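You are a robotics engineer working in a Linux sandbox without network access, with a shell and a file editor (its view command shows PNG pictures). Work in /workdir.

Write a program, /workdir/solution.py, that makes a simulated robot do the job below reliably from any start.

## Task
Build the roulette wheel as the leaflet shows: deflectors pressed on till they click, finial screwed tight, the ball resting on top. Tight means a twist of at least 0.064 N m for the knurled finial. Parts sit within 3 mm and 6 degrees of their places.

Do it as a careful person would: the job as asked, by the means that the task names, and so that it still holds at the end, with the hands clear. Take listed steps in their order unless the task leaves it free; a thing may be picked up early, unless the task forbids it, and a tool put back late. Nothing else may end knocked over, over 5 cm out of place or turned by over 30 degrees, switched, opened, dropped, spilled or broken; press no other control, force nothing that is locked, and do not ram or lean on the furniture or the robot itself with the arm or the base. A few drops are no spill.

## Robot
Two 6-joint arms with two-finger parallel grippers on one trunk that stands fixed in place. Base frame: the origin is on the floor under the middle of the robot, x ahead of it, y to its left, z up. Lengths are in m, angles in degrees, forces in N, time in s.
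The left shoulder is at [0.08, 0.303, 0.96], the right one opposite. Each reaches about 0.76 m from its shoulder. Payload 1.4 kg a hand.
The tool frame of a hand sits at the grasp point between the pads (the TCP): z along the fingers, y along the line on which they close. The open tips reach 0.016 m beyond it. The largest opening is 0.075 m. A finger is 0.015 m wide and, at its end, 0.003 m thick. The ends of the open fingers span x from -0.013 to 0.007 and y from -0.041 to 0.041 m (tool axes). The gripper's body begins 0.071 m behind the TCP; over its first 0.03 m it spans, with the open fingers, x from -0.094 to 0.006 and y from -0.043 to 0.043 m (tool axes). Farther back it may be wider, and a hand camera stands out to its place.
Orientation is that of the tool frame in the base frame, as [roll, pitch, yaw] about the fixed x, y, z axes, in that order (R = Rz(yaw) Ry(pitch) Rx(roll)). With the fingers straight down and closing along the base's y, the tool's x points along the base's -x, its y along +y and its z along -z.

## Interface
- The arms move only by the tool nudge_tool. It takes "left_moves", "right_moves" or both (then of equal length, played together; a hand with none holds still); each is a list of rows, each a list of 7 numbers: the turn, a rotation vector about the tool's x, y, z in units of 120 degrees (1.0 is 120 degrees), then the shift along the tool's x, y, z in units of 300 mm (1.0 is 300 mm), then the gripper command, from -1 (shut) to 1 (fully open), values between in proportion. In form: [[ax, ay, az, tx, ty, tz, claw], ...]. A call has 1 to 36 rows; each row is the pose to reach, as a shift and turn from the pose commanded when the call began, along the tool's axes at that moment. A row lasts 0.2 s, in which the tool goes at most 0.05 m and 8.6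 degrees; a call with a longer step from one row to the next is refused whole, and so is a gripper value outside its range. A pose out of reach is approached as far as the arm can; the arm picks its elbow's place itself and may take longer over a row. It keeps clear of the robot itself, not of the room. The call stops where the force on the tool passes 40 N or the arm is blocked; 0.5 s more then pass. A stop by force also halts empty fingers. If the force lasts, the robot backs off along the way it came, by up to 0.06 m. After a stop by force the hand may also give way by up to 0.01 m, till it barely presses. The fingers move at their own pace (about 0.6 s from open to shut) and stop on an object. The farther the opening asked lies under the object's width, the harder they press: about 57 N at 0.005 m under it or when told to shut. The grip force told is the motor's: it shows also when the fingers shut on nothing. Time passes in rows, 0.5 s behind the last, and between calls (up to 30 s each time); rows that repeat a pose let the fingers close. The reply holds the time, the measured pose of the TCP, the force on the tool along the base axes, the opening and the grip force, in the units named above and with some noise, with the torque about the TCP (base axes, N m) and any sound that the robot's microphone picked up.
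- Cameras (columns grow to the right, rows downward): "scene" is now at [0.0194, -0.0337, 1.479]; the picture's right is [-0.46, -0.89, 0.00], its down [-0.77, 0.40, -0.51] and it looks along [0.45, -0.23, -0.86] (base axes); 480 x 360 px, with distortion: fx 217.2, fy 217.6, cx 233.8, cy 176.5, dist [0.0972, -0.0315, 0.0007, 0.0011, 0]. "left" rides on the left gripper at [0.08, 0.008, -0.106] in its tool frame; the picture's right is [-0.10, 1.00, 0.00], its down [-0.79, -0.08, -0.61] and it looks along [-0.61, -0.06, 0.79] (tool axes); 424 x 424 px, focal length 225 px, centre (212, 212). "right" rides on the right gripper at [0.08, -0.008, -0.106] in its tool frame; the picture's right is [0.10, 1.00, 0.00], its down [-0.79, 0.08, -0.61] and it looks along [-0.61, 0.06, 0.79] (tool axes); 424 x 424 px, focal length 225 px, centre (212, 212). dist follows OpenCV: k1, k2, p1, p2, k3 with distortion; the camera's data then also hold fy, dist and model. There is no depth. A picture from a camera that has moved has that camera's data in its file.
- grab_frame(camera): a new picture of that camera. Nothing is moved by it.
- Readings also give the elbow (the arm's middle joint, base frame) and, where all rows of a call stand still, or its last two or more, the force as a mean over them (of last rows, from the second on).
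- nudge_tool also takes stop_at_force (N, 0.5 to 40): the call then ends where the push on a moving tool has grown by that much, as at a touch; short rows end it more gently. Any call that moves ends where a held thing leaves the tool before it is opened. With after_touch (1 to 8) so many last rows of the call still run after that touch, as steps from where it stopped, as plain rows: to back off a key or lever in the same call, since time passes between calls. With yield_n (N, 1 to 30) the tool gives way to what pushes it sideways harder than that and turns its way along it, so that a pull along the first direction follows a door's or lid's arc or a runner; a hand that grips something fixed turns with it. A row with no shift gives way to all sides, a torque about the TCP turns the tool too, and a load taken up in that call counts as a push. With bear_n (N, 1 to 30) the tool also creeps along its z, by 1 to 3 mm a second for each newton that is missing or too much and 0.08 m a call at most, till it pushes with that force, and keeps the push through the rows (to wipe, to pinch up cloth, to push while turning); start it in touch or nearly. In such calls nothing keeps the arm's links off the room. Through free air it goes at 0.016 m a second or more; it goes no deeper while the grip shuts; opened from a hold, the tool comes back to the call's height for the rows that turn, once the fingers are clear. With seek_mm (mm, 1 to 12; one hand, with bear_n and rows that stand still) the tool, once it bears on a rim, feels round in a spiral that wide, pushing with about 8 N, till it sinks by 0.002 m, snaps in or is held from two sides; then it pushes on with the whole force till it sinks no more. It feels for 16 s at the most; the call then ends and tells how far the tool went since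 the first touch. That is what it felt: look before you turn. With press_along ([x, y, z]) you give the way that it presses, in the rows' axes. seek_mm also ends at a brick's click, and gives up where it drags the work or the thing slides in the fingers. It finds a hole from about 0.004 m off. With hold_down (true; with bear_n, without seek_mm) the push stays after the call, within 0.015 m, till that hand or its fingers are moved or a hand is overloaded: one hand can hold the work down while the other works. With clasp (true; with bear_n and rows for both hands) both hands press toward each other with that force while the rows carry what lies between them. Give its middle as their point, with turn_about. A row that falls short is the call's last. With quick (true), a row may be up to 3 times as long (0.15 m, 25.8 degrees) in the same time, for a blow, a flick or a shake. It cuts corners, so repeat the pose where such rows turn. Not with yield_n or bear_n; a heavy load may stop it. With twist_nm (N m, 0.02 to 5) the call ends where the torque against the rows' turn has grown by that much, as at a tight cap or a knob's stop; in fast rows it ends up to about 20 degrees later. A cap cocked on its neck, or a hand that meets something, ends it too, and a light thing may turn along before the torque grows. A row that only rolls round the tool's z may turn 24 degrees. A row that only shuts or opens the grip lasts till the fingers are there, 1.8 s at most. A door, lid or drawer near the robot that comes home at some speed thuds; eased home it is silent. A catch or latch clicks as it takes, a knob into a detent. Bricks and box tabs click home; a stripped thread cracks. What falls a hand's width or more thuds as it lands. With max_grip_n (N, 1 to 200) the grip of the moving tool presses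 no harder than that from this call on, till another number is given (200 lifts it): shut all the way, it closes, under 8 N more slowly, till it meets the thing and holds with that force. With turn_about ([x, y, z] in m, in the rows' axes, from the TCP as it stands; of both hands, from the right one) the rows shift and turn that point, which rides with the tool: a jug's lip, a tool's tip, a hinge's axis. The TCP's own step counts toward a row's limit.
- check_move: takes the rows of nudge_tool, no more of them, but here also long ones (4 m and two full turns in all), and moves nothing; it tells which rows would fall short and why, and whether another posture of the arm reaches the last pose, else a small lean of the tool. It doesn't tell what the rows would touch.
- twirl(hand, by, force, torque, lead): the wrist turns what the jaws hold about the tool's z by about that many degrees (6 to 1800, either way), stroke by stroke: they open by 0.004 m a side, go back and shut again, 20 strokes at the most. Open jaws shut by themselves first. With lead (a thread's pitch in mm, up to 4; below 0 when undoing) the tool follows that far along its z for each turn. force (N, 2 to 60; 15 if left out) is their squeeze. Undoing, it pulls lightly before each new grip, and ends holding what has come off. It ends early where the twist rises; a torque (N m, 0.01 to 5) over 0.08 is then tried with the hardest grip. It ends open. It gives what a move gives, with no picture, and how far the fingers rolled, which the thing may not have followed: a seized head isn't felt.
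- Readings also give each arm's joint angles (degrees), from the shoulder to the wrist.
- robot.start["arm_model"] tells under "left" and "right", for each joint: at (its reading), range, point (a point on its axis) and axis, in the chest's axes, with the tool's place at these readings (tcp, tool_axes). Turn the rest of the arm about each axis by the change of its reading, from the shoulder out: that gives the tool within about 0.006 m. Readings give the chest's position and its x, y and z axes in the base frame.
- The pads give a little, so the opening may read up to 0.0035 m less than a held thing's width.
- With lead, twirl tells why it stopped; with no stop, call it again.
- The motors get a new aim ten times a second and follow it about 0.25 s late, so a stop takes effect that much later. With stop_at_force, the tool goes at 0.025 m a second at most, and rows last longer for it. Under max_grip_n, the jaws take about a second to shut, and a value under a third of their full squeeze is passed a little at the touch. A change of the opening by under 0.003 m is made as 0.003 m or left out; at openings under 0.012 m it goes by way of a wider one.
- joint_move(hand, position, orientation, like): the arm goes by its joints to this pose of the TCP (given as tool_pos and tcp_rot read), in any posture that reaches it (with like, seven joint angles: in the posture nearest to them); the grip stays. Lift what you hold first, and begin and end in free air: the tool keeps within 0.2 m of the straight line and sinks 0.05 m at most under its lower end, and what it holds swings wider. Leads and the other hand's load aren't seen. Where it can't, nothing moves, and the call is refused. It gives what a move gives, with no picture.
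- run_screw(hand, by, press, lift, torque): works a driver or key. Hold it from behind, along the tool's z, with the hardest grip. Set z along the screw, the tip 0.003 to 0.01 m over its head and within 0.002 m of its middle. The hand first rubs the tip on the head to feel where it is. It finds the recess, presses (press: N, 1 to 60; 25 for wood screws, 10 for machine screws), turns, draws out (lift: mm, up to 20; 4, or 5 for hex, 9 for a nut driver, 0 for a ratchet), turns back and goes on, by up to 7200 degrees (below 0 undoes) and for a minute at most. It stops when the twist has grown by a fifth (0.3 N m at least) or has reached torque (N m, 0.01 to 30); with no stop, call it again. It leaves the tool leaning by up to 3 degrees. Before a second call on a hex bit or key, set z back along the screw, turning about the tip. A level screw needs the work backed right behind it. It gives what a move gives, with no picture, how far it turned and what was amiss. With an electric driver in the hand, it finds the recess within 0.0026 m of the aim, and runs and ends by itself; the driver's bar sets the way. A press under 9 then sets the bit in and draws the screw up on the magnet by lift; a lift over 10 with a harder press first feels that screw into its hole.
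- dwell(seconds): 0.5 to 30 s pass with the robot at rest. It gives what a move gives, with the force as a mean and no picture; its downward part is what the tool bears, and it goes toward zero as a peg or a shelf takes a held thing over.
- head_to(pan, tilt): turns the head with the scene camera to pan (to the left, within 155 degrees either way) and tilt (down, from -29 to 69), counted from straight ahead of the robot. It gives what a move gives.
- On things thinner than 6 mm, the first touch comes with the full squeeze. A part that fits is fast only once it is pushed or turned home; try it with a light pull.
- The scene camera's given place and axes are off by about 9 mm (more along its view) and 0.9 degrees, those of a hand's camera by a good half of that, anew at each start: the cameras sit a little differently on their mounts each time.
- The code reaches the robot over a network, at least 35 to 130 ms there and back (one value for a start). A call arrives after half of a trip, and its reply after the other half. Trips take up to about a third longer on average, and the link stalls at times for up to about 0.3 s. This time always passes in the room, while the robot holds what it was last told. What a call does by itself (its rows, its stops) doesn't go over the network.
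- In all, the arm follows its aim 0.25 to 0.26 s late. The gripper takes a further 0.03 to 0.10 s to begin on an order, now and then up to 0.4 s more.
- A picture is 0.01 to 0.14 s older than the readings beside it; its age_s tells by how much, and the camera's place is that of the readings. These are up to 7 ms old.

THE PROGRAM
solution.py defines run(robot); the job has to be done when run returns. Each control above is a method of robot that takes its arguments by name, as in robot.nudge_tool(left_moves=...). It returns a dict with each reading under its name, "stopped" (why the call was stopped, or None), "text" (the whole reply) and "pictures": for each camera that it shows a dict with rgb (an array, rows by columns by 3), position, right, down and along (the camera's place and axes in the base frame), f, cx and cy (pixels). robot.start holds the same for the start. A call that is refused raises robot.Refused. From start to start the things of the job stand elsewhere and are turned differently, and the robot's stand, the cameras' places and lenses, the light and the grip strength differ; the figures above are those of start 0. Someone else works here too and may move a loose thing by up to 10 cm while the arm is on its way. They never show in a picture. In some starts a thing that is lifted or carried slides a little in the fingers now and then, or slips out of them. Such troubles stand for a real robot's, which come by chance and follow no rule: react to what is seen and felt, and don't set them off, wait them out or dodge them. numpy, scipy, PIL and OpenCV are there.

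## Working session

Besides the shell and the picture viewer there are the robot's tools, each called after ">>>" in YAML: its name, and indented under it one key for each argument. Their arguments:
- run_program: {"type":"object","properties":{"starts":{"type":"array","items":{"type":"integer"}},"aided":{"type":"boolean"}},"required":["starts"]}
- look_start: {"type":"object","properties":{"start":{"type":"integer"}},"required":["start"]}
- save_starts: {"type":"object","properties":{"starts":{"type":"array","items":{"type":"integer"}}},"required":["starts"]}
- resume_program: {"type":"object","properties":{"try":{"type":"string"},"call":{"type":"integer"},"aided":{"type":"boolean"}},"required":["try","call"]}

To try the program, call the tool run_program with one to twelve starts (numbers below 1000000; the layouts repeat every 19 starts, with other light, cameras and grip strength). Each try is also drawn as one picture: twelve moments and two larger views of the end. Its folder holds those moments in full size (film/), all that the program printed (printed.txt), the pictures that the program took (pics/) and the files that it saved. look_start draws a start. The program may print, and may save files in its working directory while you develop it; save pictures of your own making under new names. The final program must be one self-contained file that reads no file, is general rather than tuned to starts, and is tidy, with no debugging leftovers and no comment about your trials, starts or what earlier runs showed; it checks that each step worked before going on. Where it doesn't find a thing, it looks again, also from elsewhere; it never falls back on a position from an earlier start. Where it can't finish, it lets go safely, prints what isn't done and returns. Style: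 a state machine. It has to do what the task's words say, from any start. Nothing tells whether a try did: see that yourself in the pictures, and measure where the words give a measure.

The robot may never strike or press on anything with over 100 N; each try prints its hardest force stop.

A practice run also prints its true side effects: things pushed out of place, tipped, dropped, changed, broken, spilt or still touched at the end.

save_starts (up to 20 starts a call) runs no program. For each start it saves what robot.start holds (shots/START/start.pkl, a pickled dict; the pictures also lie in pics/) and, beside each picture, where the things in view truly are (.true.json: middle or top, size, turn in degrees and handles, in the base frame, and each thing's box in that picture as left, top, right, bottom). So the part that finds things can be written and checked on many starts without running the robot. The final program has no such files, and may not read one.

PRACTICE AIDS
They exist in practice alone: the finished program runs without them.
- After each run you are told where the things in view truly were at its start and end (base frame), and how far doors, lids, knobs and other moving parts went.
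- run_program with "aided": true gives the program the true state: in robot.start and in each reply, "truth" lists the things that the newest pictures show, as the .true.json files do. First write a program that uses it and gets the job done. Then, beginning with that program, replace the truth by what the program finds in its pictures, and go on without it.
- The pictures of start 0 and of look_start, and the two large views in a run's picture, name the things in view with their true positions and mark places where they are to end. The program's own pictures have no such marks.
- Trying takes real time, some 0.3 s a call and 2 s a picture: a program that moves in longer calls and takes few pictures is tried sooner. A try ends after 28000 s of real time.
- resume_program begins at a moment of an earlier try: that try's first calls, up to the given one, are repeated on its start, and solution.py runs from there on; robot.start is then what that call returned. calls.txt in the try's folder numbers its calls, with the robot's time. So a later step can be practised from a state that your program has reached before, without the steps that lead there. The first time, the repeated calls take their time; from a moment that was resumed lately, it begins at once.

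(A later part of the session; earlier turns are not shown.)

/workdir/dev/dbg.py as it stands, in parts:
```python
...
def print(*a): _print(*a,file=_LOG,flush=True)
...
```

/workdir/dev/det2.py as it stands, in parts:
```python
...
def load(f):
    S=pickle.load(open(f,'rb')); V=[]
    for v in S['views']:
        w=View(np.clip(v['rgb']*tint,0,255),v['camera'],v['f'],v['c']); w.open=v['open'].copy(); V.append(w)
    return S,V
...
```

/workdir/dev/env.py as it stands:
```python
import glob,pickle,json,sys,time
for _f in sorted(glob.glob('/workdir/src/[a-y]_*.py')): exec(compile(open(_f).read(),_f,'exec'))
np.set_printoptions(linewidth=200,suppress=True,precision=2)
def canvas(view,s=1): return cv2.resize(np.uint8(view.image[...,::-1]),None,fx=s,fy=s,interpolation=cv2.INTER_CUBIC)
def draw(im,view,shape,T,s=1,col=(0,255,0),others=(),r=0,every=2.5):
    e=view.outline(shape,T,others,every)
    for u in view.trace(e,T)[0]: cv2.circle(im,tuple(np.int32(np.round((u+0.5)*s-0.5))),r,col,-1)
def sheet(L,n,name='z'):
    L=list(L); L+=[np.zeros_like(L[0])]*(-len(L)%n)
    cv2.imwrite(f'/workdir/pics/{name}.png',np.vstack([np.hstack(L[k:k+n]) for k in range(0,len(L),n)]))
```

```bash
cd /workdir && sed -n 2020,2410p solution.py
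```

```text
        """Lowers the part slowly, in small circles, so that it finds its way over an edge."""
        arm, u = carry.arm, np.arange(1, 31) / 30
        circles = 2 * MM * np.minimum(u / 0.2, (1 - u) / 0.15).clip(0, 1)[:, None] * level(u * 8 * math.pi)
        step = gap(arm.command_for(self.hand_at(carry, height)), arm.command)
        path = moved(arm.command, np.outer(u, step))
        arm.send(pose(pos(path) + circles, axes(path)), touching=True)
        return self.offset(carry)[2]

    def centre(self, carry, height):
        """Feels where a ring lies in the hand, from how far it can go each way round the spindle's thin end."""
        arm, part, ends = carry.arm, carry.part, []
        arm.settle(self.hand_at(carry, height))
        for way in level(QUARTERS[[0, 2, 1, 3]]):
            self.lower(carry, height, 7 * MM * way)
            ends.append(self.offset(carry) * [1, 1, 0])
        shift = pose(-np.mean(ends, 0) @ axes(arm.pose))
        part.place, part.gripped = shift @ part.place, shift @ part.gripped

    def twist(self, carry, height):
        """Presses the part down with a twist, for a close fit binds at some turns.  The wheel and cross go back."""
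        arm, part, goal = carry.arm, carry.part, carry.goal
        carry.goal = max(goal @ upright((0, 0, 0), np.array([15, -15]) * DEG),
                         key=lambda T: arm.reaches(self.bowl.pose @ raised(T, height) @ inv(part.place)))
        reached = self.lower(carry, height)
        if part.kind.copies < 36:
            carry.goal = goal
            reached = self.lower(carry, height)
        return reached

    def dabs(self, carry):
        """Dabs the part onto its peg or spindle till it holds fast; yields how far it sank and missed the aim.

        The camera cannot tell how far off the part is, but where it rests on the top, that is known.
        """
        arm, part, gate = carry.arm, carry.part, carry.part.kind.gate - carry.part.kind.seat
        self.approach(carry)
        self.look(carry)
        for count, (along, across) in enumerate(self.AIMS):
            aim = along * unit(np.cross(arm.pose[:3, 1], -UP)) + across * arm.pose[:3, 1]
            arm.dab(self.hand_at(carry, gate, aim))
            sunk = gate - self.look(carry)[2]
            if sunk < (0 if count else self.SUNK):
                ray = unit(pos(part.place) - pos(arm.mount))
                slope = arm.pose[2, :3] @ ray
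                shift = pose(ray * sunk * slope / (slope ** 2 + 0.06))
                part.place, part.gripped = shift @ part.place, shift @ part.gripped
            yield sunk, norm((self.offset(carry) - aim)[:2])
            down = self.offset(carry)[2] < gate - self.SUNK
            self.lower(carry, gate + 5 * MM, self.offset(carry) * [1, 1, 0])
            if down and arm.force[2] < -3.5:
                return
        raise Trouble(f'the {part.name} did not go on')

    def is_threaded(self, carry):
        offset = self.offset(carry)
        return norm(offset[:2]) < 5 * MM and offset[2] < carry.part.kind.gate - carry.part.kind.seat

    def engage(self, carry):
        """Gets the part onto the spindle."""
        for sunk, _ in self.dabs(carry):
            if sunk > self.SUNK:
                return

    def withdraw(self, carry, gap=4 * MM):
        arm = carry.arm
        arm.rise(0, touching=True)
        if arm.held:
            self.release(arm, gap)
        arm.rise(max(SPINDLE_TOP + TABLE + TIP + 0.015 - arm.pose[2, 3], 0.035))

    def press(self, carry):
        """Presses a deflector down, and harder if that took it onto its peg; tells whether it clicked."""
        aside = self.offset(carry) * [1, 1, 0]
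        for force in (8, 14, 22):
            self.lower(carry, 0, aside, push=-force * UP)
            carry.fast = 'snap' in carry.arm.sounds or 'click' in carry.arm.sounds
            if carry.fast or self.lower(carry, 0, aside) > self.SUNK:
                break
        return carry.fast

    def press_on(self, carry):
        """Presses a deflector onto its peg till it clicks, or holds against a light pull."""
        carry.arm.sounds = ''
        if not any((miss < 2 * MM or sunk > self.SUNK) and self.press(carry) for sunk, miss in self.dabs(carry)):
            self.press(carry)
        self.withdraw(carry, 3 * MM)

    def slide_down(self, carry):
        """Takes a ring over the spindle's shoulder and on as far as the hand can go."""
        kind = carry.part.kind
        shoulder, height, sticks = SHOULDER - kind.seat, self.offset(carry)[2], 0
        for _ in range(20):
            if height > shoulder - 7 * MM:
                if sticks % 3:
                    self.centre(carry, shoulder + 3 * MM)
                else:
                    self.look(carry)
                carry.arm.settle(self.hand_at(carry, shoulder + 5 * MM), 0.5 * MM)
                height = self.wriggle(carry, shoulder - 7 * MM)
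            target = max(height - 0.015, kind.drop - 4 * MM)
            height = self.lower(carry, target)
            if height > max(target + 5 * MM, kind.drop + self.SUNK):
                sticks += 1
                if kind.copies == 36 or height < shoulder - 7 * MM:
                    height = self.twist(carry, target - min(sticks - 1, 4) * 2 * MM)
            if height < kind.drop + self.SUNK and target < kind.drop:
                return
            if sticks > 6:
                break
        raise Trouble(f'the {kind.name} sticks on the spindle')

    def slide_on(self, carry):
        """A part on the spindle may hold on to the bowl, so it is always let go before the hand lifts."""
        if self.is_threaded(carry):
            turn = heading((inv(self.bowl.pose @ carry.goal) @ carry.part.pose)[:, 0])
            self.swing_round(carry, turn, 0, self.offset(carry)[2], touching=True)
            if carry.part.kind.copies == 36:
                self.twist(carry, self.offset(carry)[2] - 4 * MM)
        else:
            self.engage(carry)
        try:
            self.slide_down(carry)
        finally:
            self.withdraw(carry)

    def stroke_ends(self, carry):
        """How far the hand can swing about the spindle, anticlockwise and clockwise."""
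        arm, angles = carry.arm, np.arange(-200, 201, 5) * DEG
        hands = self.bowl.pose @ upright((0, 0, 0), angles) @ carry.goal @ inv(carry.part.place)
        barred = angles[(arm.reaches(hands) < 8 * DEG) | (self.room(hands, 0.036, self.things()) < 3 * MM)]
        return (min(barred[barred > 0].min(initial=4) - 5 * DEG, 100 * DEG),
                max(barred[barred < 0].max(initial=-4) + 5 * DEG, -100 * DEG))

    def swing_round(self, carry, start, end, height, **options):
        """Swings the hand about the spindle; gives the angle at which it then is."""
        arm, first = carry.arm, self.hand_at(carry, 0)

        def commands(u):
            turns = upright((0, 0, 0), start + u * (end - start))
            hands = raised(self.bowl.pose @ turns @ inv(self.bowl.pose) @ first, height)
            return arm.chain.forward(arm.joints_for(hands) + arm.sag)

        arm.send(arm.eased(commands), **options)
        return heading((inv(self.bowl.pose) @ arm.pose @ inv(first) @ self.bowl.pose)[:, 0])

    def tighten(self, carry):
        """Turns the finial stroke by stroke, till it takes the twist twice running."""
        arm, (back, forth) = carry.arm, self.stroke_ends(carry)
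        angle, height, stops = 0.0, min(self.offset(carry)[2], self.THREAD), 0
        for _ in range(self.MOST_STROKES):
            reached = self.swing_round(carry, angle, forth, height - 3 * MM, touching=True, twist_nm=self.TWIST)
            height = max(height - self.THREAD_PITCH * (angle - reached) / (2 * math.pi), 0)
            stops = stops + 1 if arm.reply['stopped'] else 0
            carry.fast = stops > 1 and angle - reached < 20 * DEG
            if carry.fast:
                return
            arm.set_opening(carry.part.kind.width + 9 * MM)
            angle = self.swing_round(carry, reached, back, height)
            arm.settle(self.bowl.pose @ upright((0, 0, 0), angle) @ inv(self.bowl.pose) @ self.hand_at(carry, height),
                       1.2 * MM)
            arm.set_opening(0, max_grip_n=self.TWIST_GRIP)
            if arm.opening < carry.part.kind.width - 6 * MM:
                break
        raise Trouble('the finial did not get tight')

    def screw_on(self, carry):
        if not self.is_threaded(carry):
            self.engage(carry)
        try:
            self.tighten(carry)
        finally:
            self.withdraw(carry)

    def lay_on(self, carry):
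        """Lays the ball into the finial's cup."""
        self.approach(carry)
        self.align(carry, 4 * MM, 0.5 * MM)
        self.align(carry, 4 * MM, 0.5 * MM)
        for depth in (3 * MM, 7 * MM, 11 * MM):
            if self.lower(carry, -depth) > 2.5 * MM - depth:
                break
        self.withdraw(carry, 5 * MM)

    def seen_on_axis(self, view, part, seat):
        """How well a view shows a part on its seat's axis, how high above the seat, and how far turned."""
        self.check_bowl(view)
        shifts, best = grid(steps(MM, 0.5 * MM), steps(MM, 0.5 * MM), steps(4 * MM, 0.5 * MM)), (0.0, 0.0, 0.0)
        heights = np.arange(0, part.kind.gate - part.kind.seat + 8 * MM, 8 * MM)
        for height, turn in grid(heights, steps(44 * DEG, 2 * DEG) if part.name == 'cross' else [0]):
            T = self.bowl.pose @ seat @ upright(height * UP, turn)
            edges = view.outline(part.shape, T, self.things(part))
            scores = view.score_shifts(edges, T, shifts, 0.7) * min(len(edges) / 25, 1)
            best = max(best, (scores.max(), height + shifts[scores.argmax(), 2], turn))
        return best

    def is_home(self, carry):
        """Looks whether a part sits at its seat, or has dropped beyond the fingers; if not, notes where it is."""
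        arm, part, target = carry.arm, carry.part, pos(self.bowl.pose @ carry.seat)
        for turn in (None, 40 * DEG, -40 * DEG):
            view = arm.view() if turn is None else self.look_at(
                arm, target, 0.15 + SPINDLE_TOP - part.kind.seat, yaw=heading(target - arm.chain.base) + turn)
            score, height, twist = self.seen_on_axis(view, part, carry.seat)
            shows, sure = score > (0.7 if part.name == 'ball' else 0.35), True
            if part.name == 'wheel':
                T = self.bowl.pose @ raised(carry.goal, height)
                twist, sure = wrap(heading(carry.goal[:, 0]) + wheel_turn(view, T)), green_pocket(view, T) is not None
            low = height < max(4.2 * MM, part.kind.drop - 4 * MM)
            home = shows or carry.fast if part.name == 'deflector' else shows and low and abs(twist) < 3.5 * DEG
            if sure and (home or shows and low):
                break
        part.place, part.inspected = carry.seat if home else carry.seat @ upright(height * UP, twist), True
        if not (shows or home):
            self.lose(part)
        return home and (carry.fast or part.name != 'finial')


# ---------------------------------------------------------------------------- the state machine

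State = Enum('State', 'START FIND_BOWL SURVEY CHOOSE SEARCH INSPECT SHIFT_BOWL PICK TOW SET_DOWN FIT VERIFY '
                      'RECOVER FINISH END')


class Builder(Fitter):
    """Each state has its method on_<name>, which gives the next state."""
    ORDER = 'spacer', 'bearing', 'wheel', 'cone', 'turret', 'cross', 'collar', 'finial', 'ball'
    MOST_TROUBLES, MOST_CARRIES = 8, 12

    def __init__(self, robot):
        super().__init__(robot)
        pegs = [('deflector', PEG_RADIUS * level(angle)) for angle in QUARTERS]
        self.todo = [(KINDS[name], pose(place + KINDS[name].seat * UP))
                     for name, place in pegs + [(name, 0) for name in self.ORDER]]
        self.fitted = []
        self.carry = None
        self.troubles = self.carries = self.searches = 0

    def run(self):
        state = State.START
        while state is not State.END:
            try:
                state = getattr(self, 'on_' + state.name.lower())()
            except (Trouble, self.robot.Refused, ValueError) as trouble:
                print(f'{state.name}: {trouble}')
                self.troubles += 1
                state = State.RECOVER if self.troubles < 2 * self.MOST_TROUBLES else State.END
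        print('Not done: ' + ', '.join(kind.name for kind, _ in self.todo) if self.todo else 'The wheel is built.')

    def on_start(self):
        self.park()
        return State.FIND_BOWL

    def on_find_bowl(self):
        self.find_bowl()
        return State.CHOOSE

    def on_survey(self):
        """Looks over the table; at once again and more closely, unless what is missing may lie under something."""
        first = self.border is None
        self.look_for_parts(pos(self.bowl.pose), 0.56, 0.46 if first else 0.33)
        missing = sum(part.place is None for part in self.parts)
        return State.SURVEY if first and missing > sum(part.askew for part in self.loose()) else State.CHOOSE

    def seats(self, kind):
        return [seat for other, seat in self.todo if other is kind]

    def options(self, kind):
        """Carries in their order of rank: to lay flat what leans, for the next step, to clear its way."""
        for arm in self.arms:
            if arm.held:
                if arm.held.kind is kind and self.bowl_found and self.troubles < 2:
                    yield self.plan([arm.held], self.seats(kind))
                yield self.plan([arm.held], [])
                raise Trouble(f'no place for the {arm.held.name}')
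        for part in self.loose():
            if part in self.suspects:
                yield Carry(np.inf, part)
        for part in self.loose():
            if part.askew:
                yield self.plan([part], self.seats(part.kind))
        wanted = [part for part in self.parts if part.kind is kind and part in self.things(*self.fitted)]
        if not wanted:
            return
        if kind.name == 'wheel' and self.troubles < 3:
            yield self.plan_tow(wanted[0])
        yield self.plan(wanted, self.seats(kind))
        for part in wanted:
            if not part.inspected:
                yield Carry(np.inf, part)
        for other in self.in_the_way(wanted):
            yield self.plan([other], [])
        yield self.plan_shift(wanted, self.seats(kind))

    def on_choose(self):
        if not self.todo or self.carries > self.MOST_CARRIES:
            return State.FINISH
        holding = any(arm.held for arm in self.arms)
        if not self.bowl_found and not (holding and self.troubles > 1):
            return State.FIND_BOWL
        if self.border is None:
            return State.SURVEY
        if self.carry and self.carry.part.carrier is self.bowl and not self.carry.part.inspected:
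            return State.VERIFY
        if self.leads and not holding:
            return State.SEARCH
        self.carry = carry = next((carry for carry in self.options(self.todo[0][0]) if carry.part), None)
        if carry is None:
            return State.SEARCH
        if carry.part is self.bowl:
            return State.SHIFT_BOWL
        if carry.part.carrier in self.arms:
            return State.SET_DOWN if carry.seat is None else State.FIT
        return State.PICK if carry.part.inspected else State.INSPECT

    def on_search(self):
        """Looks for missing parts where they may have got to, or else everywhere."""
        if self.leads:
            place = self.leads.pop()
            if any(part.place is None for part in self.parts):
                self.look_for_parts(place, 0.15, 0.36)
            return State.CHOOSE
        self.searches += 1
        if self.searches > 3:
            return State.FINISH
        if self.searches > 1:
            self.mistaken.clear()
        for part in self.loose():
            if part.kind is self.todo[0][0] and self.searches != 2:    # With no way to take it, it may be a likeness.
                self.dismiss(part)
        return State.SURVEY

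    def dismiss(self, part):
        self.mistaken.setdefault(part.kind, []).append(pos(part.pose))
        self.lose(part)

    def on_inspect(self):
        part = self.carry.part
        self.suspects = [other for other in self.suspects if other is not part]
        part.inspected = len(part.tried) < 4 and self.inspect(part)
        if not part.inspected:
            print(f'The {part.name} is not where it seemed to be.')
            self.dismiss(part)
        return State.CHOOSE

    def on_shift_bowl(self):
        self.carries += 3
        self.shift(self.carry)
        return State.FIND_BOWL

    def on_pick(self):
        self.carries += 1
        self.pick(self.carry)
        return State.TOW if self.carry.towed else State.SET_DOWN if self.carry.seat is None else State.FIT

    def on_tow(self):
        self.tow(self.carry.arm, self.carry.towed)
        return State.SET_DOWN

    def on_set_down(self):
        self.set_down(self.carry)
        return State.CHOOSE

    def on_fit(self):
        way = {'deflector': self.press_on, 'finial': self.screw_on, 'ball': self.lay_on}
        way.get(self.carry.part.name, self.slide_on)(self.carry)
        return State.VERIFY

    def on_verify(self):
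        if not self.is_home(self.carry):
            raise Trouble(f'the {self.carry.part.name} is not at its seat')
        self.fitted.append(self.carry.part)
        self.todo = [step for step in self.todo if step[1] is not self.carry.seat]
        self.troubles = self.carries = self.searches = 0
        return State.CHOOSE

    def on_recover(self):
        if self.working:
            self.check_grip(self.working)
            self.working.rise(max(TABLE + SPINDLE_TOP + 0.05 - self.working.pose[2, 3], 0))
        return State.FINISH if self.troubles > self.MOST_TROUBLES else State.CHOOSE

    def on_finish(self):
        for arm in self.arms:
            carry = arm.held and self.plan([arm.held], [])
            if carry and carry.part:
                self.set_down(carry)
        self.use(None)
        return State.END


def run(robot):
    Builder(robot).run()
```

```bash
cd /workdir && ls runs/068_start108/pics | wc -l && ls runs/068_start108/pics | head -8 && head -5 runs/068_start108/calls.txt && cat dev/rep.sh dev/lg.sh dev/ends.py dev/ov.py && cat src/a_trace.py && cat dev/dbg.py
```

```text
360
000_left.json
000_left.png
000_right.json
000_right.png
000_scene.json
000_scene.png
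007_scene.json
007_scene.png
1 1.6 s nudge_tool
2 4.4 s nudge_tool
3 5.2 s nudge_tool
4 8.5 s nudge_tool
5 9.7 s head_to
#!/bin/bash
for d in /workdir/runs/$1_start*; do echo "== $(basename $d) $(grep -c 'STATE SHIFT' $d/log.txt) shifts; $(grep 'TRUTH roulette ball' $d/log.txt | tail -1 | sed -E 's/ +/ /g' | cut -c1-50)"; grep -n -E "^[A-Z_]+: |STOPPED|not where|No close|Traceback|HEARD (thud|crack)" $d/log.txt | grep -v "torque grew" | cut -c1-110; done
#!/bin/bash
# lg.sh start from to [regex]
d=$(ls -d /workdir/runs/*start$1 | tail -1); [ -d /workdir/runs/$1 ] && d=/workdir/runs/$1
awk -v a=$2 -v b=$3 '{n=split($0,x,"#"); if (n>1) k=x[n]+0; if (k>=a && k<=b) print}' $d/log.txt | grep -E "${4:-.}" | sed -E 's/ +/ /g; s/\[ /[/g' | cut -c1-${W:-150}
import sys,glob,cv2,numpy as np,os,re
L=[]
for r in sys.argv[1:]:
  for d in sorted(glob.glob(f'/workdir/runs/{r}_start*'),key=lambda d:int(d.split('start')[-1])):
    f=max([f for f in glob.glob(d+'/pics/*.png') if 'scene' not in f],key=lambda f:int(os.path.basename(f).split('_')[0]))
    a=cv2.resize(cv2.imread(f)[124:424,62:362],(400,400),interpolation=cv2.INTER_CUBIC); cv2.putText(a,d.split('/')[-1],(3,15),0,0.5,(0,255,255))
    b=cv2.imread(sorted(glob.glob(d+'/film/*.png'))[-1]); L.append(a)
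while len(L)%5 and len(L)>5: L.append(0*L[0])
cv2.imwrite('/workdir/pics/z.png',np.vstack([np.hstack(L[i:i+5]) for i in range(0,len(L),5)]))
"""ov.py run size call[:name][@] ... : overlay sheet; red prior, green found; size>0 zooms on the thing (half width px)"""
exec(open('/workdir/dev/env.py').read())
import os
r=sys.argv[1]; d=sorted(glob.glob(f'/workdir/runs/*_start{r}'))[-1] if r.isdigit() else f'/workdir/runs/{r}'
start,log,marks=pickle.load(open(d+'/log.pkl','rb'))
if os.path.exists(d+'/marks.pkl'): marks=pickle.load(open(d+'/marks.pkl','rb'))
half=int(sys.argv[2]); L=[]; S=400
for a in sys.argv[3:]:
    bare=a.endswith('@'); a=a.rstrip('@'); n,_,name=a.partition(':'); n=int(n)
    while log[n-1][0]!='grab_frame': n-=1
    p=list(log[n-1][2]['pictures'].values())[0]; M=[m for m in marks or [] if m[0]==n and name in m[1]]
    c=np.array([212.,212]); h=212
    if half:
        h=half; c=np.array([218.,180])
        if M:
            v=View(p['rgb'],M[0][2],p['f'],(p['cx']-.5,p['cy']-.5)); sh=BOWL if M[0][1]=='bowl' else KINDS[M[0][1]].shape
            if M[0][1]!='bowl': c=v.project(apply(M[0][4],sh.centre[None]))[0]
    s=S/2/h; A=np.array([[-s,0,S/2+s*c[0]],[0,-s,S/2+s*c[1]]])
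    im=cv2.warpAffine(np.uint8(255*(p['rgb'][...,::-1]/255)**0.8),A,(S,S),flags=cv2.INTER_CUBIC)
    for m in [] if bare else M:
        v=View(p['rgb'],m[2],p['f'],(p['cx']-.5,p['cy']-.5)); sh=BOWL if m[1]=='bowl' else KINDS[m[1]].shape
        for T,col in ((m[3],(0,0,255)),(m[4],(0,255,0))):
            for u in v.trace(v.outline(sh,T),T)[0]@A[:,:2].T+A[:,2]: cv2.circle(im,tuple(np.int32(np.round(u))),1 if s>2 else 0,col,-1)
    cv2.putText(im,f'{n} '+' '.join(f'{m[1][:4]}{m[5]:.2f}' for m in M),(3,15),0,0.5,(0,255,255)); L.append(im)
sheet(L,min(4,len(L)))


def trace(*items):
    print(*[f'{x:.2f}' if isinstance(x, float) else x for x in items])

import pickle, time, traceback
np.set_printoptions(linewidth=200,suppress=True,precision=2)
class Rec:
    def __init__(s,robot): s.r=robot; s.start=robot.start; s.Refused=robot.Refused; s.log=[]; s.pics=0; s.marks=[]
    def __getattr__(s,name):
        def call(**kw):
            try: rep=getattr(s.r,name)(**kw)
            except s.Refused as e: s.log.append((name,kw,{'refused':str(e)},None)); raise
            if name!='grab_frame': rep={k:v for k,v in rep.items() if k!='pictures'}
            s.log.append((name,kw,rep,None))
            if name=='grab_frame': rep['pictures'][kw['camera']]['call']=len(s.log)
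            if rep.get('heard'): print('   HEARD',rep['heard'],'call',len(s.log))
            if rep.get('stopped'): print('   STOPPED',str(rep['stopped'])[:80],'call',len(s.log))
            return rep
        return call
_print=print
_LOG=open('log.txt','w')
def print(*a): _print(*a,file=_LOG,flush=True)
def show_truth(robot,name):
    T=[r for n,kw,r,_ in robot.log if n=='grab_frame'][-1].get('truth') or []; bw=[t for t in T if 'bowl' in t['name']]
    for t in T:
        if name in t['name'] and bw and norm(np.subtract(t['centre'],bw[0]['centre'])[:2])<0.15:
            B=upright([*bw[0]['centre'][:2],TABLE],bw[0]['yaw']*DEG); print('  TRUTH',t['name'],(np.array(t['centre'])-pos(B))@axes(B)*1e3,'yaw',t['yaw']-bw[0]['yaw'],'tilt',t['tilt'])
_verify=Builder.on_verify
def _v(self):
    name=self.carry.part.name
    try: return _verify(self)
    finally: show_truth(self.robot,name)
Builder.on_verify=_v
_accept=Bench.accept
def _a(self,view,thing,found,*a,**k):
    ROBOT.marks.append((view.call,thing.name,view.camera,thing.pose,found.pose,found.score)); global _CALL; _CALL=view.call
    r=_accept(self,view,thing,found,*a,**k); _CALL=None; return r
Bench.accept=_a; _CALL=None
_held=Bench.see_held
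def _h(self,view,*a,**k):
    p=view.arm.held; T=p.pose; r=_held(self,view,*a,**k); ROBOT.marks.append((view.call,p.name,view.camera,T,p.pose,0.0)); return r
Bench.see_held=_h
_init=HandView.__init__
def _i(self,arm,picture): _init(self,arm,picture); self.call=picture.get('call',0)
HandView.__init__=_i
def trace(*items):
    if items[0]=='STATE': items+=('cpu',int(time.process_time()))
    print(*[f'{x:.2f}' if isinstance(x,float) else x for x in items],f'#{_CALL or len(ROBOT.log)}')
def run(robot):
    global ROBOT,B
    ROBOT=Rec(robot); B=Builder(ROBOT)
    try: B.run()
    except Exception: print(traceback.format_exc()); _print(traceback.format_exc()[-400:])
    _print('left',[k.name for k,_ in B.todo],'cpu',int(time.process_time()))
    pickle.dump((robot.start,ROBOT.log,ROBOT.marks),open('log.pkl','wb'))
```

```bash
cd /workdir && cat dev/replay.py dev/rp.py 2>/dev/null | head -150; ls runs/068_start108/pics | grep png | tr '\n' ' '
```

```text
exec(open('/workdir/dev/env.py').read())
class Fake:
    def __init__(s,st): s.start=st
def views_of(run):
    """calibrated hand views of a data run"""
    st,log,truth=pickle.load(open(f'/workdir/runs/{run}/log.pkl','rb'))
    b=Bench(Fake(st)); A={a.side:a for a in b.arms}; out=[]; shots={'left':[],'right':[]}; last=None; items=[]
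    for n,kw,r,tag in log:
        if n=='grab_frame':
            c=kw['camera']
            if c=='scene':
                v=head_view(r['pictures'][c]); p,_=spot_bowl(v); T,_=spot_leaflet(v,p); b.leaflet=Thing(LEAFLET,T); b.calibration.set_bowl(upright(p,heading(T[:,0])),0.015,0.2); b.head=v
            else: items.append((c,r['pictures'][c],last,tag,r.get('truth')))
        else: last=r
    for c,a in A.items():
        I=[i for i in items if i[0]==c]
        if not I: continue
        a.mount,_=fit_mount(a.mount,[(i[1],i[2][c+'_gripper_width']) for i in I[:4]])
        for k,i in enumerate(I):
            a.take(i[2]); v=a.view(i[1]); v.arm=a; v.tag=i[3]; v.truth=i[4]; v.hand=a.pose; v.run=run
            if k<7: b.see_bowl(a,v); v.tag='bowl'
            v.bowl=b.bowl.pose; out.append(v)
    tb=[t for t in truth if 'bowl' in t['name']][0]
    b.W=b.bowl.pose@inv(upright([*tb['centre'][:2],TABLE],tb['yaw']*DEG))
    return b,out,truth
SH={'white spacer':'SPACER','ball bearing':'BEARING','numbered wheel':'WHEEL','wooden cone':'CONE','brass turret':'TURRET','cross handle':'CROSS','red collar':'COLLAR','roulette ball':'BALL','knurled finial':'FINIAL','diamond deflector':'DEFLECTOR','ball stand':'STAND'}
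def true_pose(b,t):
    return b.W@upright([*t['centre'][:2],TABLE+(0.010 if t['name']=='roulette ball' else 0)],t['yaw']*DEG)
def crop(v,T,shape,size=200,zoom=None,overlay=True,fn=None):
    c=v.project(apply(T,shape.centre[None]))[0]; r=shape.reach*v.focal/norm(v.eye-pos(T))*1.35
    s=size/(2*r); M=np.array([[-s,0,size/2+s*c[0]],[0,-s,size/2+s*c[1]]])
    im=cv2.warpAffine(np.uint8(np.clip(255*(v.image[...,::-1]/255)**0.7,0,255)),M,(size,size),flags=cv2.INTER_CUBIC)
    if overlay:
        e=v.outline(shape,T)
        for u in v.trace(e,T)[0]@M[:,:2].T+M[:,2]: cv2.circle(im,tuple(np.int32(np.round(u))),1 if size>220 else 0,(0,255,0),-1)
    return im
def near_fit(v,shape,T,yaw=False):
    e=v.outline(shape,T); sh=grid(steps(0.008,0.0007),steps(0.008,0.0007),[0]); T0=T
    T=moved(T,np.r_[sh[v.score_shifts(e,T,sh,1.0).argmax()],0,0,0])
    return fit([(v,shape)],T,T0,variances([0.01,0.01,0.001,0.004,0.004,0.05]),(2,1.5,1.5))
"""replay(run, upto): runs the run's own program on its logged replies; returns the namespace"""
import pickle,os,sys,glob
class Stop(BaseException): pass
class Fake:
    class Refused(Exception): pass
    def __init__(s,start,log,upto): s.start=start; s.log=log; s.k=0; s.upto=upto
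    def __getattr__(s,name):
        def call(**kw):
            if s.k>=min(s.upto,len(s.log)): raise Stop()
            n,_,rep,_=s.log[s.k]; s.k+=1
            assert n==name,(n,name,s.k)
            if 'refused' in rep: raise s.Refused(rep['refused'])
            return rep
        return call
def rundir(r): return sorted(glob.glob(f'/workdir/runs/*_start{r}'))[-1] if str(r).isdigit() else f'/workdir/runs/{r}'
def replay(run,upto=10**9):
    d=rundir(run); start,log,_=pickle.load(open(d+'/log.pkl','rb'))
    src=open(d+'/solution.py').read(); src=src if 'class Again' in src else src[:src.index('import pickle, time')]+open('/workdir/dev/dbg.py').read()
    w='/tmp/rp/'+os.path.basename(d); os.makedirs(w,exist_ok=True); os.chdir(w); ns={'__name__':'__main__'}; exec(compile(src,'sol','exec'),ns)
    try: ns['run'](Fake(start,log,upto))
    except Stop as e: ns["_exc"]=e
    os.chdir('/workdir'); return ns
if __name__=='__main__':
    ns=replay(sys.argv[1],int(sys.argv[2]) if len(sys.argv)>2 else 10**9); d=rundir(sys.argv[1])
    pickle.dump(ns['ROBOT'].marks,open(d+'/marks.pkl','wb')); os.system(f'cp /tmp/rp/{os.path.basename(d)}/log.txt {d}/log2.txt')
000_left.png 000_right.png 000_scene.png 007_scene.png 010_left.png 012_left.png 015_left.png 017_left.png 022_right.png 024_right.png 027_right.png 029_right.png 032_right.png 036_left.png 040_right.png 042_right.png 046_left.png 049_left.png 053_left.png 059_right.png 061_right.png 064_right.png 066_right.png 069_right.png 074_left.png 076_left.png 080_right.png 083_right.png 089_left.png 092_left.png 095_left.png 099_left.png 103_right.png 107_left.png 109_left.png 112_left.png 115_left.png 117_left.png 119_left.png 124_left.png 128_left.png 136_left.png 144_left.png 147_left.png 153_left.png 155_left.png 157_left.png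 159_left.png 166_left.png 168_left.png 174_left.png 183_left.png 190_left.png 196_left.png 199_left.png 202_left.png 204_left.png 206_left.png 208_left.png 212_left.png 223_left.png 228_left.png 230_left.png 232_left.png 239_left.png 244_left.png 249_left.png 257_left.png 262_left.png 265_left.png 270_right.png 272_right.png 276_right.png 281_right.png 287_right.png 291_right.png 301_right.png 308_right.png 310_right.png 313_right.png 316_right.png 318_right.png 326_right.png 332_right.png 334_right.png 344_right.png 345_right.png 360_right.png 364_right.png 367_right.png 369_right.png 371_right.png 374_right.png 380_right.png 382_right.png 392_right.png 393_right.png 412_right.png 416_left.png 420_right.png 422_right.png 425_right.png 432_right.png 435_right.png 439_right.png 441_right.png 445_right.png 459_right.png 462_right.png 464_right.png 466_right.png 468_right.png 475_right.png 479_right.png 483_right.png 484_right.png 531_right.png 535_scene.png 537_left.png 538_right.png 541_right.png 544_left.png 548_right.png 551_right.png 553_right.png 555_right.png 560_right.png 563_right.png 572_right.png 578_right.png 582_left.png 587_right.png 589_right.png 593_right.png 596_right.png 602_right.png 605_right.png 609_right.png 610_right.png 634_right.png 638_left.png 641_left.png 643_left.png 645_left.png 651_left.png 658_left.png 660_left.png 665_left.png 671_left.png 681_left.png 682_left.png 696_left.png 701_left.png 705_left.png 707_left.png 709_left.png 713_left.png 719_left.png 721_left.png 730_left.png 731_left.png 744_left.png 748_left.png 751_left.png 753_left.png 755_left.png 758_left.png 764_left.png 767_left.png 776_left.png 942_left.png 946_right.png 949_right.png 952_right.png 954_right.png 956_right.png 962_right.png 965_right.png 968_right.png 974_right.png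 
```

```bash
cd /workdir && cat > dev/sheet.py <<'E'
import sys,glob,cv2,numpy as np,os
d=sys.argv[1]; L=[]
for n in sys.argv[2:]:
    f=[f for f in glob.glob(f'/workdir/runs/{d}/pics/*.png') if int(os.path.basename(f).split('_')[0])==int(n)][0]
    a=cv2.resize(cv2.imread(f)[::-1,::-1],(424,424)); a=np.uint8(255*(a/255)**0.8); cv2.putText(a,os.path.basename(f),(3,15),0,0.5,(0,255,255)); L.append(a)
while len(L)%4: L.append(0*L[0])
cv2.imwrite('/workdir/pics/z.png',np.vstack([np.hstack(L[i:i+4]) for i in range(0,len(L),4)]))
E
python3 dev/sheet.py 068_start108 475 483 484 531 537 538 541 544 548 582 634 696
```

```text
(no output)
```

View /workdir/pics/z.png

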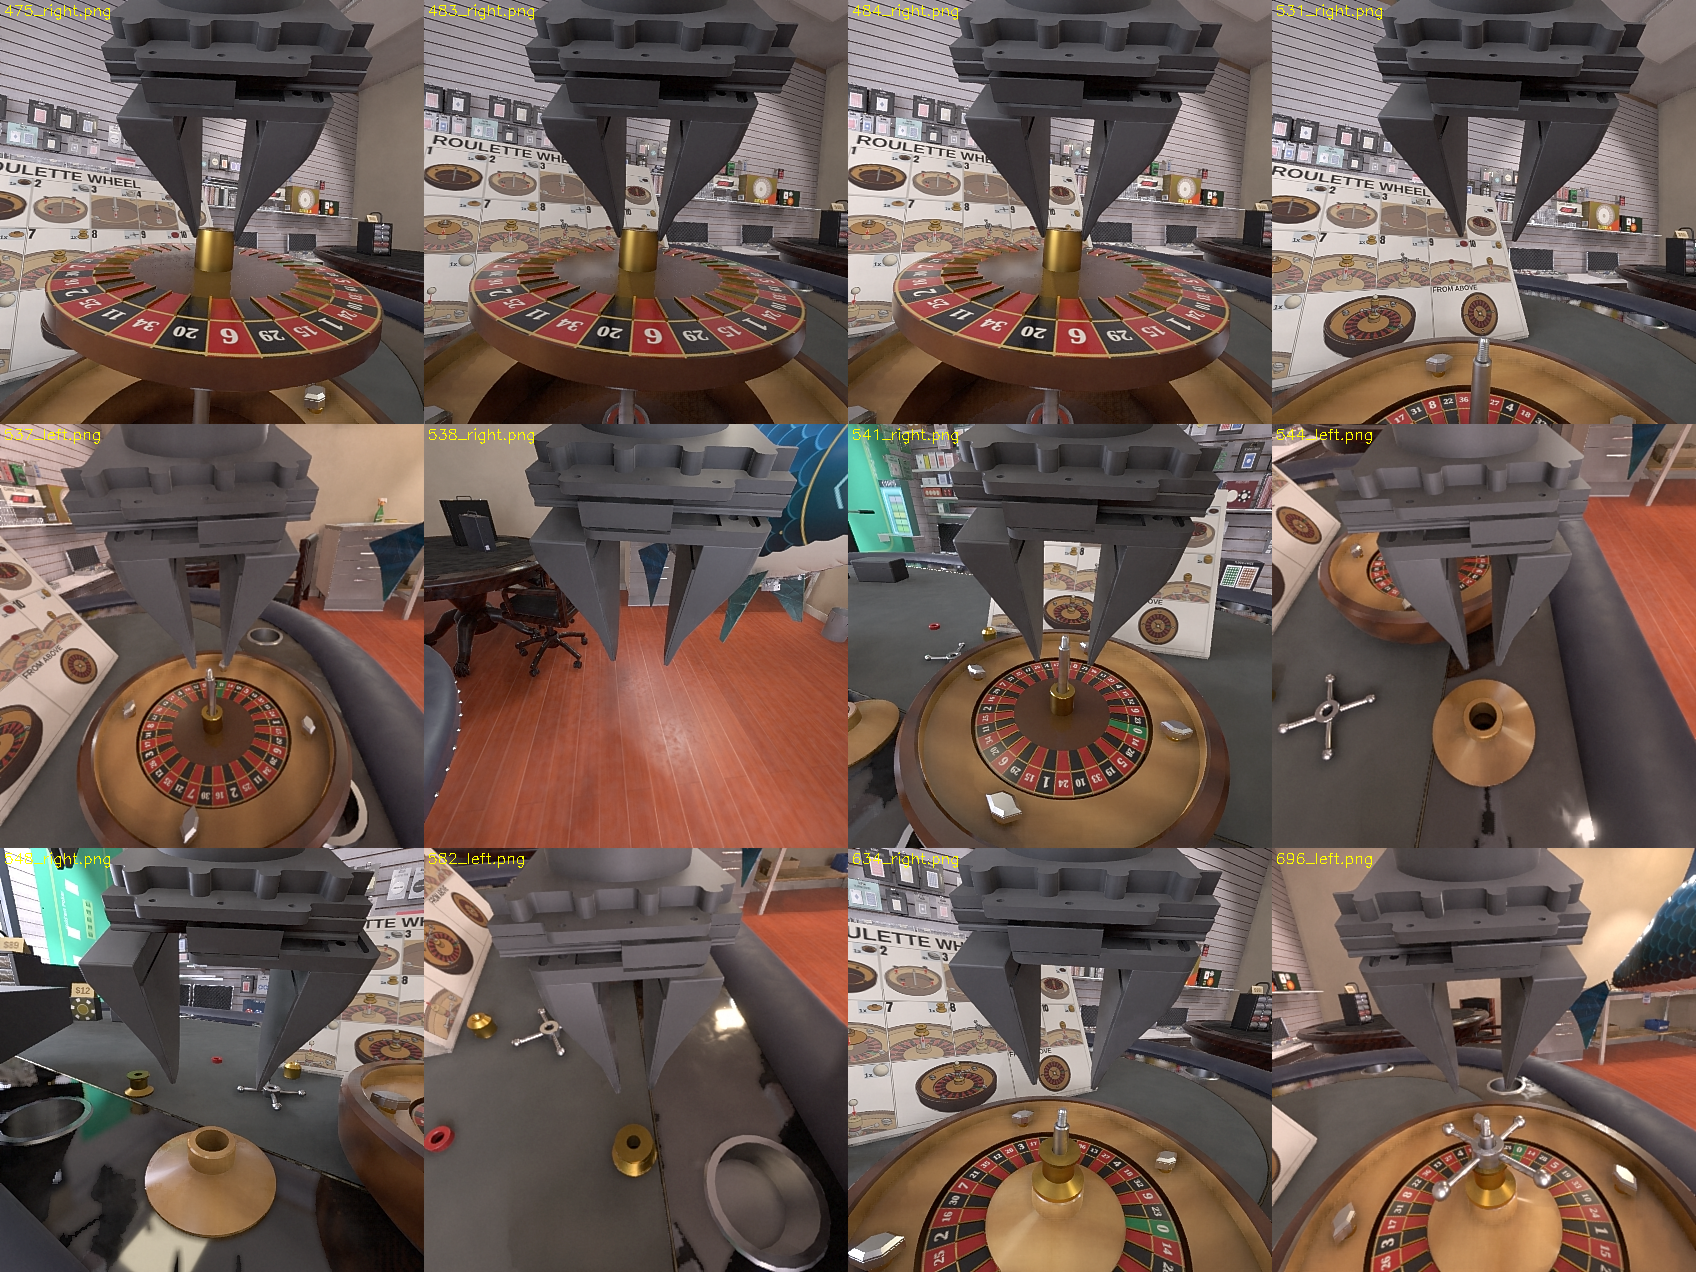

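```bash
cd /workdir && python3 dev/sheet.py 068_start108 560 563 572 578 602 605 609 610 634 671 696 744; sed -n 555,640p runs/068_start108/calls.txt | tr '\n' ';' | sed 's/nudge_tool//g'
```

```text
555 958.1 s ;556 958.4 s grab_frame;557 959.5 s ;558 960.3 s ;559 962.2 s ;560 962.3 s grab_frame;561 962.9 s grab_frame;562 964.2 s ;563 965.1 s ;564 971.7 s ;565 972.5 s ;566 975.2 s ;567 976.8 s ;568 977.6 s ;569 978.5 s ;570 980.1 s ;571 981.0 s ;572 982.7 s ;573 983.5 s ;574 984.5 s ;575 985.3 s ;576 986.2 s ;577 992.8 s ;578 994.4 s ;579 996.1 s ;580 996.9 s ;581 997.8 s ;582 998.8 s ;583 1001.2 s ;584 1001.3 s grab_frame;585 1002.9 s ;586 1009.2 s ;587 1013.6 s ;588 1013.8 s grab_frame;589 1017.0 s ;590 1018.2 s ;591 1018.4 s grab_frame;592 1020.4 s ;593 1020.6 s grab_frame;594 1022.5 s ;595 1022.6 s grab_frame;596 1023.6 s ;597 1024.4 s ;598 1025.4 s ;599 1026.2 s ;600 1027.0 s ;601 1027.1 s grab_frame;602 1028.6 s ;603 1030.6 s ;604 1032.5 s ;605 1035.8 s ;606 1036.6 s ;607 1036.7 s grab_frame;608 1038.7 s ;609 1038.9 s grab_frame;610 1040.0 s ;611 1040.8 s ;612 1041.7 s ;613 1043.3 s ;614 1043.4 s grab_frame;615 1045.3 s ;616 1046.2 s ;617 1047.0 s ;618 1047.9 s ;619 1049.7 s ;620 1049.8 s grab_frame;621 1051.7 s ;622 1052.6 s ;623 1053.4 s ;624 1054.2 s ;625 1055.1 s ;626 1055.9 s ;627 1056.8 s ;628 1057.6 s ;629 1059.5 s ;630 1059.6 s grab_frame;631 1060.0 s grab_frame;632 1061.0 s ;633 1062.0 s ;634 1063.0 s ;635 1063.8 s ;636 1064.6 s ;637 1065.5 s ;638 1066.3 s ;639 1073.0 s ;640 1074.6 s ;
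```

View /workdir/pics/z.png

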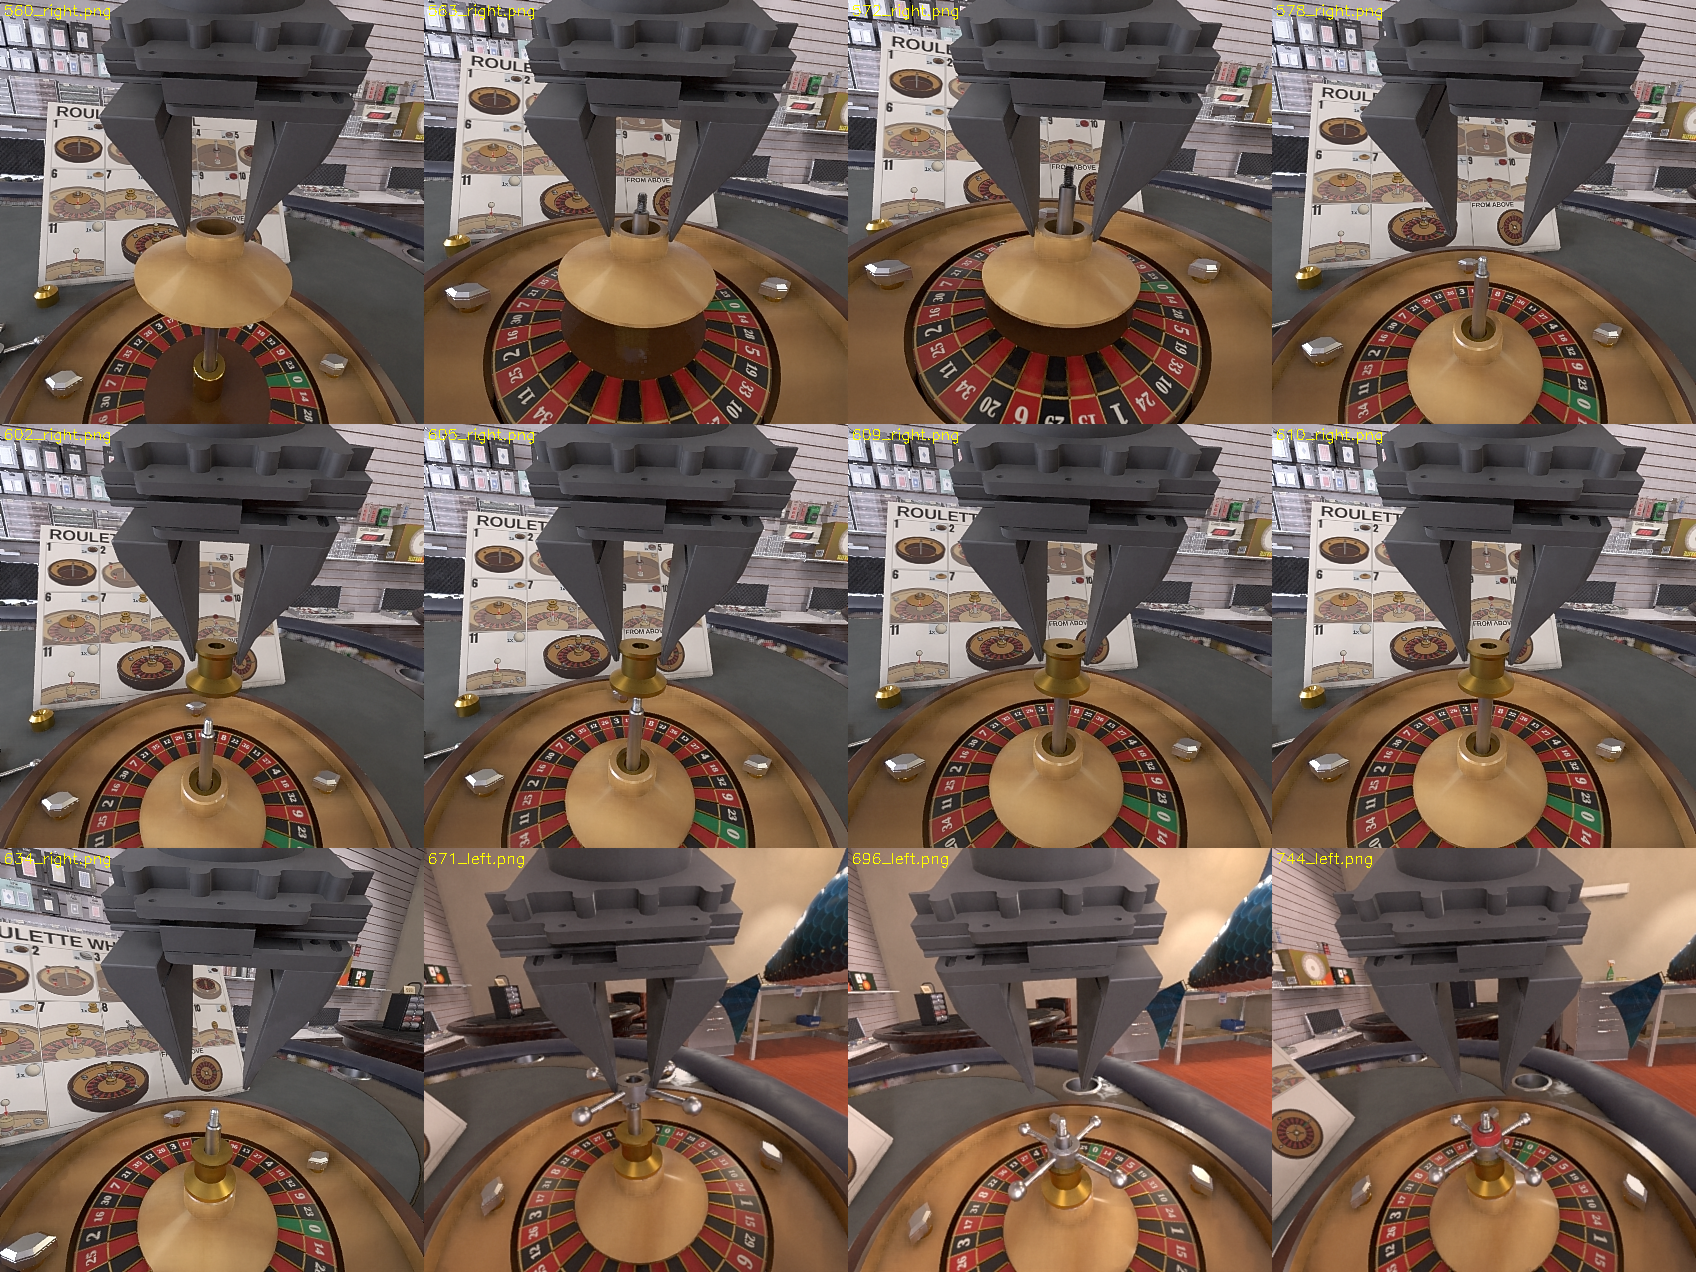

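```bash
cd /workdir && cat runs/068_start108/pics/572_right.json; echo; python3 - <<'E'
import glob,os
d='/workdir/runs/068_start108'
P=sorted([os.path.basename(f) for f in glob.glob(d+'/pics/*.png') if not os.path.basename(f).startswith('000')],key=lambda f:int(f.split('_')[0]))
C=[l.split() for l in open(d+'/calls.txt')]
G=[c for c in C if c[-1]=='grab_frame']
print(len(P),len(G))
for p,g in zip(P,G):
    if 540<int(p.split('_')[0])<590: print(p,g)
E
sed -n 515,545p runs/068_start108/calls.txt | tr '\n' ';'
```

```text
{"position": [0.4543, -0.0829, 0.8795], "right": [-0.6586, 0.7482, -0.0806], "down": [0.1951, 0.2732, 0.942], "along": [0.7268, 0.6047, -0.3259], "f": 225.1, "cx": 212.0, "cy": 212.0, "age_s": 0.021}
177 177
541_right.png ['494', '851.3', 's', 'grab_frame']
544_left.png ['497', '862.9', 's', 'grab_frame']
548_right.png ['501', '876.5', 's', 'grab_frame']
551_right.png ['503', '878.9', 's', 'grab_frame']
553_right.png ['505', '880.8', 's', 'grab_frame']
555_right.png ['507', '882.0', 's', 'grab_frame']
560_right.png ['512', '890.6', 's', 'grab_frame']
563_right.png ['515', '894.5', 's', 'grab_frame']
572_right.png ['524', '903.0', 's', 'grab_frame']
578_right.png ['530', '912.0', 's', 'grab_frame']
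582_left.png ['534', '924.0', 's', 'grab_frame']
587_right.png ['538', '938.1', 's', 'grab_frame']
589_right.png ['540', '940.5', 's', 'grab_frame']
515 894.5 s grab_frame;516 895.8 s nudge_tool;517 896.7 s nudge_tool;518 897.7 s nudge_tool;519 898.5 s nudge_tool;520 899.4 s nudge_tool;521 900.2 s nudge_tool;522 901.0 s nudge_tool;523 902.9 s nudge_tool;524 903.0 s grab_frame;525 905.2 s nudge_tool;526 907.0 s nudge_tool;527 907.8 s nudge_tool;528 909.0 s nudge_tool;529 911.9 s nudge_tool;530 912.0 s grab_frame;531 913.7 s nudge_tool;532 919.7 s nudge_tool;533 923.8 s nudge_tool;534 924.0 s grab_frame;535 929.0 s nudge_tool;536 936.9 s nudge_tool;537 938.0 s nudge_tool;538 938.1 s grab_frame;539 940.4 s nudge_tool;540 940.5 s grab_frame;541 942.4 s nudge_tool;542 943.3 s nudge_tool;543 944.1 s nudge_tool;544 944.2 s grab_frame;545 945.4 s nudge_tool;
```

```bash
cd /workdir && cat > dev/t_wy.py <<'E'
import glob,pickle,sys,numpy as np
from multiprocessing import Pool
def one(f):
    try: x=pickle.load(open(f,'rb'))
    except Exception as e: return None
    log=x[1]; out=[]; last=None
    for k,(n,kw,r,_) in enumerate(log):
        T=r.get('truth') if n=='grab_frame' else None
        if not T: continue
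        b=[t for t in T if 'bowl' in t['name']]; w=[t for t in T if 'numbered' in t['name']]
        if b and w and np.hypot(*np.subtract(b[0]['centre'],w[0]['centre'])[:2])<0.004 and w[0]['centre'][2]<0.784:
            y=round((w[0]['yaw']-b[0]['yaw']+180)%360-180)
            on=[t['name'].split()[-1] for t in T if np.hypot(*np.subtract(b[0]['centre'],t['centre'])[:2])<0.006 and t['centre'][2]>0.785 and 'bowl' not in t['name']]
            if last is None or abs(y-last)>1: out.append((k+1,y,len(on))); last=y
    return f.split('/')[-2],out
if __name__=='__main__':
    F=sorted(f for f in glob.glob('/workdir/runs/*/log.pkl') if int(f.split('/')[-2][:3])>=30)
    for r in Pool(4).imap(one,F):
        if r and r[1]: print(*r)
E
timeout 550 python3 dev/t_wy.py
```

```text
031_start16 [(326, -1, 0)]
031_start4 [(307, -2, 0)]
032_start3 [(381, -1, 0)]
036_start14 [(384, 0, 0)]
036_start15 [(319, 0, 0)]
036_start5 [(430, -1, 0)]
040_start0 [(339, -6, 0)]
042_start11 [(437, 0, 0)]
042_start5 [(337, 0, 0)]
042_start6 [(459, -2, 0)]
044_start39 [(351, 1, 0)]
044_start44 [(599, 7, 0), (625, 1, 0)]
044_start51 [(494, 11, 0), (521, 1, 0)]
046_start38 [(460, -2, 0)]
046_start41 [(429, 0, 0)]
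046_start42 [(383, 1, 0)]
046_start46 [(451, 0, 0)]
046_start47 [(475, 0, 0)]
047_start50 [(381, 0, 0)]
047_start54 [(400, 0, 0)]
047_start55 [(615, 0, 0)]
047_start56 [(723, 0, 0)]
047_start63 [(702, 0, 0)]
047_start64 [(556, 116, 0), (577, 60, 0), (598, 0, 0)]
047_start66 [(397, -130, 0), (418, -32, 0), (437, 0, 0)]
047_start67 [(486, 0, 0)]
060_start2 [(290, 1, 0)]
061_start70 [(482, 1, 0)]
061_start71 [(360, 0, 0)]
061_start72 [(448, 0, 0)]
061_start73 [(357, 0, 0)]
061_start75 [(360, 7, 0), (377, 0, 0)]
061_start76 [(384, 1, 0)]
061_start78 [(489, 1, 0)]
061_start83 [(658, 91, 0), (686, 2, 0)]
063_start74 [(374, 0, 0)]
063_start82 [(696, -2, 0)]
063_start84 [(484, 1, 0)]
063_start85 [(432, -129, 0), (454, -23, 0), (472, 0, 0)]
063_start86 [(574, 0, 0)]
063_start87 [(518, 0, 0)]
063_start88 [(506, 1, 0)]
063_start89 [(531, -20, 0), (553, 0, 0)]
063_start90 [(354, 0, 0)]
063_start91 [(490, -2, 0)]
064_start0 [(624, 1, 0)]
064_start14 [(527, 0, 0)]
064_start16 [(555, 0, 0)]
064_start4 [(595, 1, 0)]
064_start6 [(684, -6, 0), (704, -1, 0)]
065_start1 [(445, 1, 0)]
065_start4 [(433, 1, 0)]
066_start1 [(462, 1, 0)]
066_start13 [(615, 0, 0)]
066_start4 [(561, 1, 0)]
066_start5 [(431, 0, 0)]
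```

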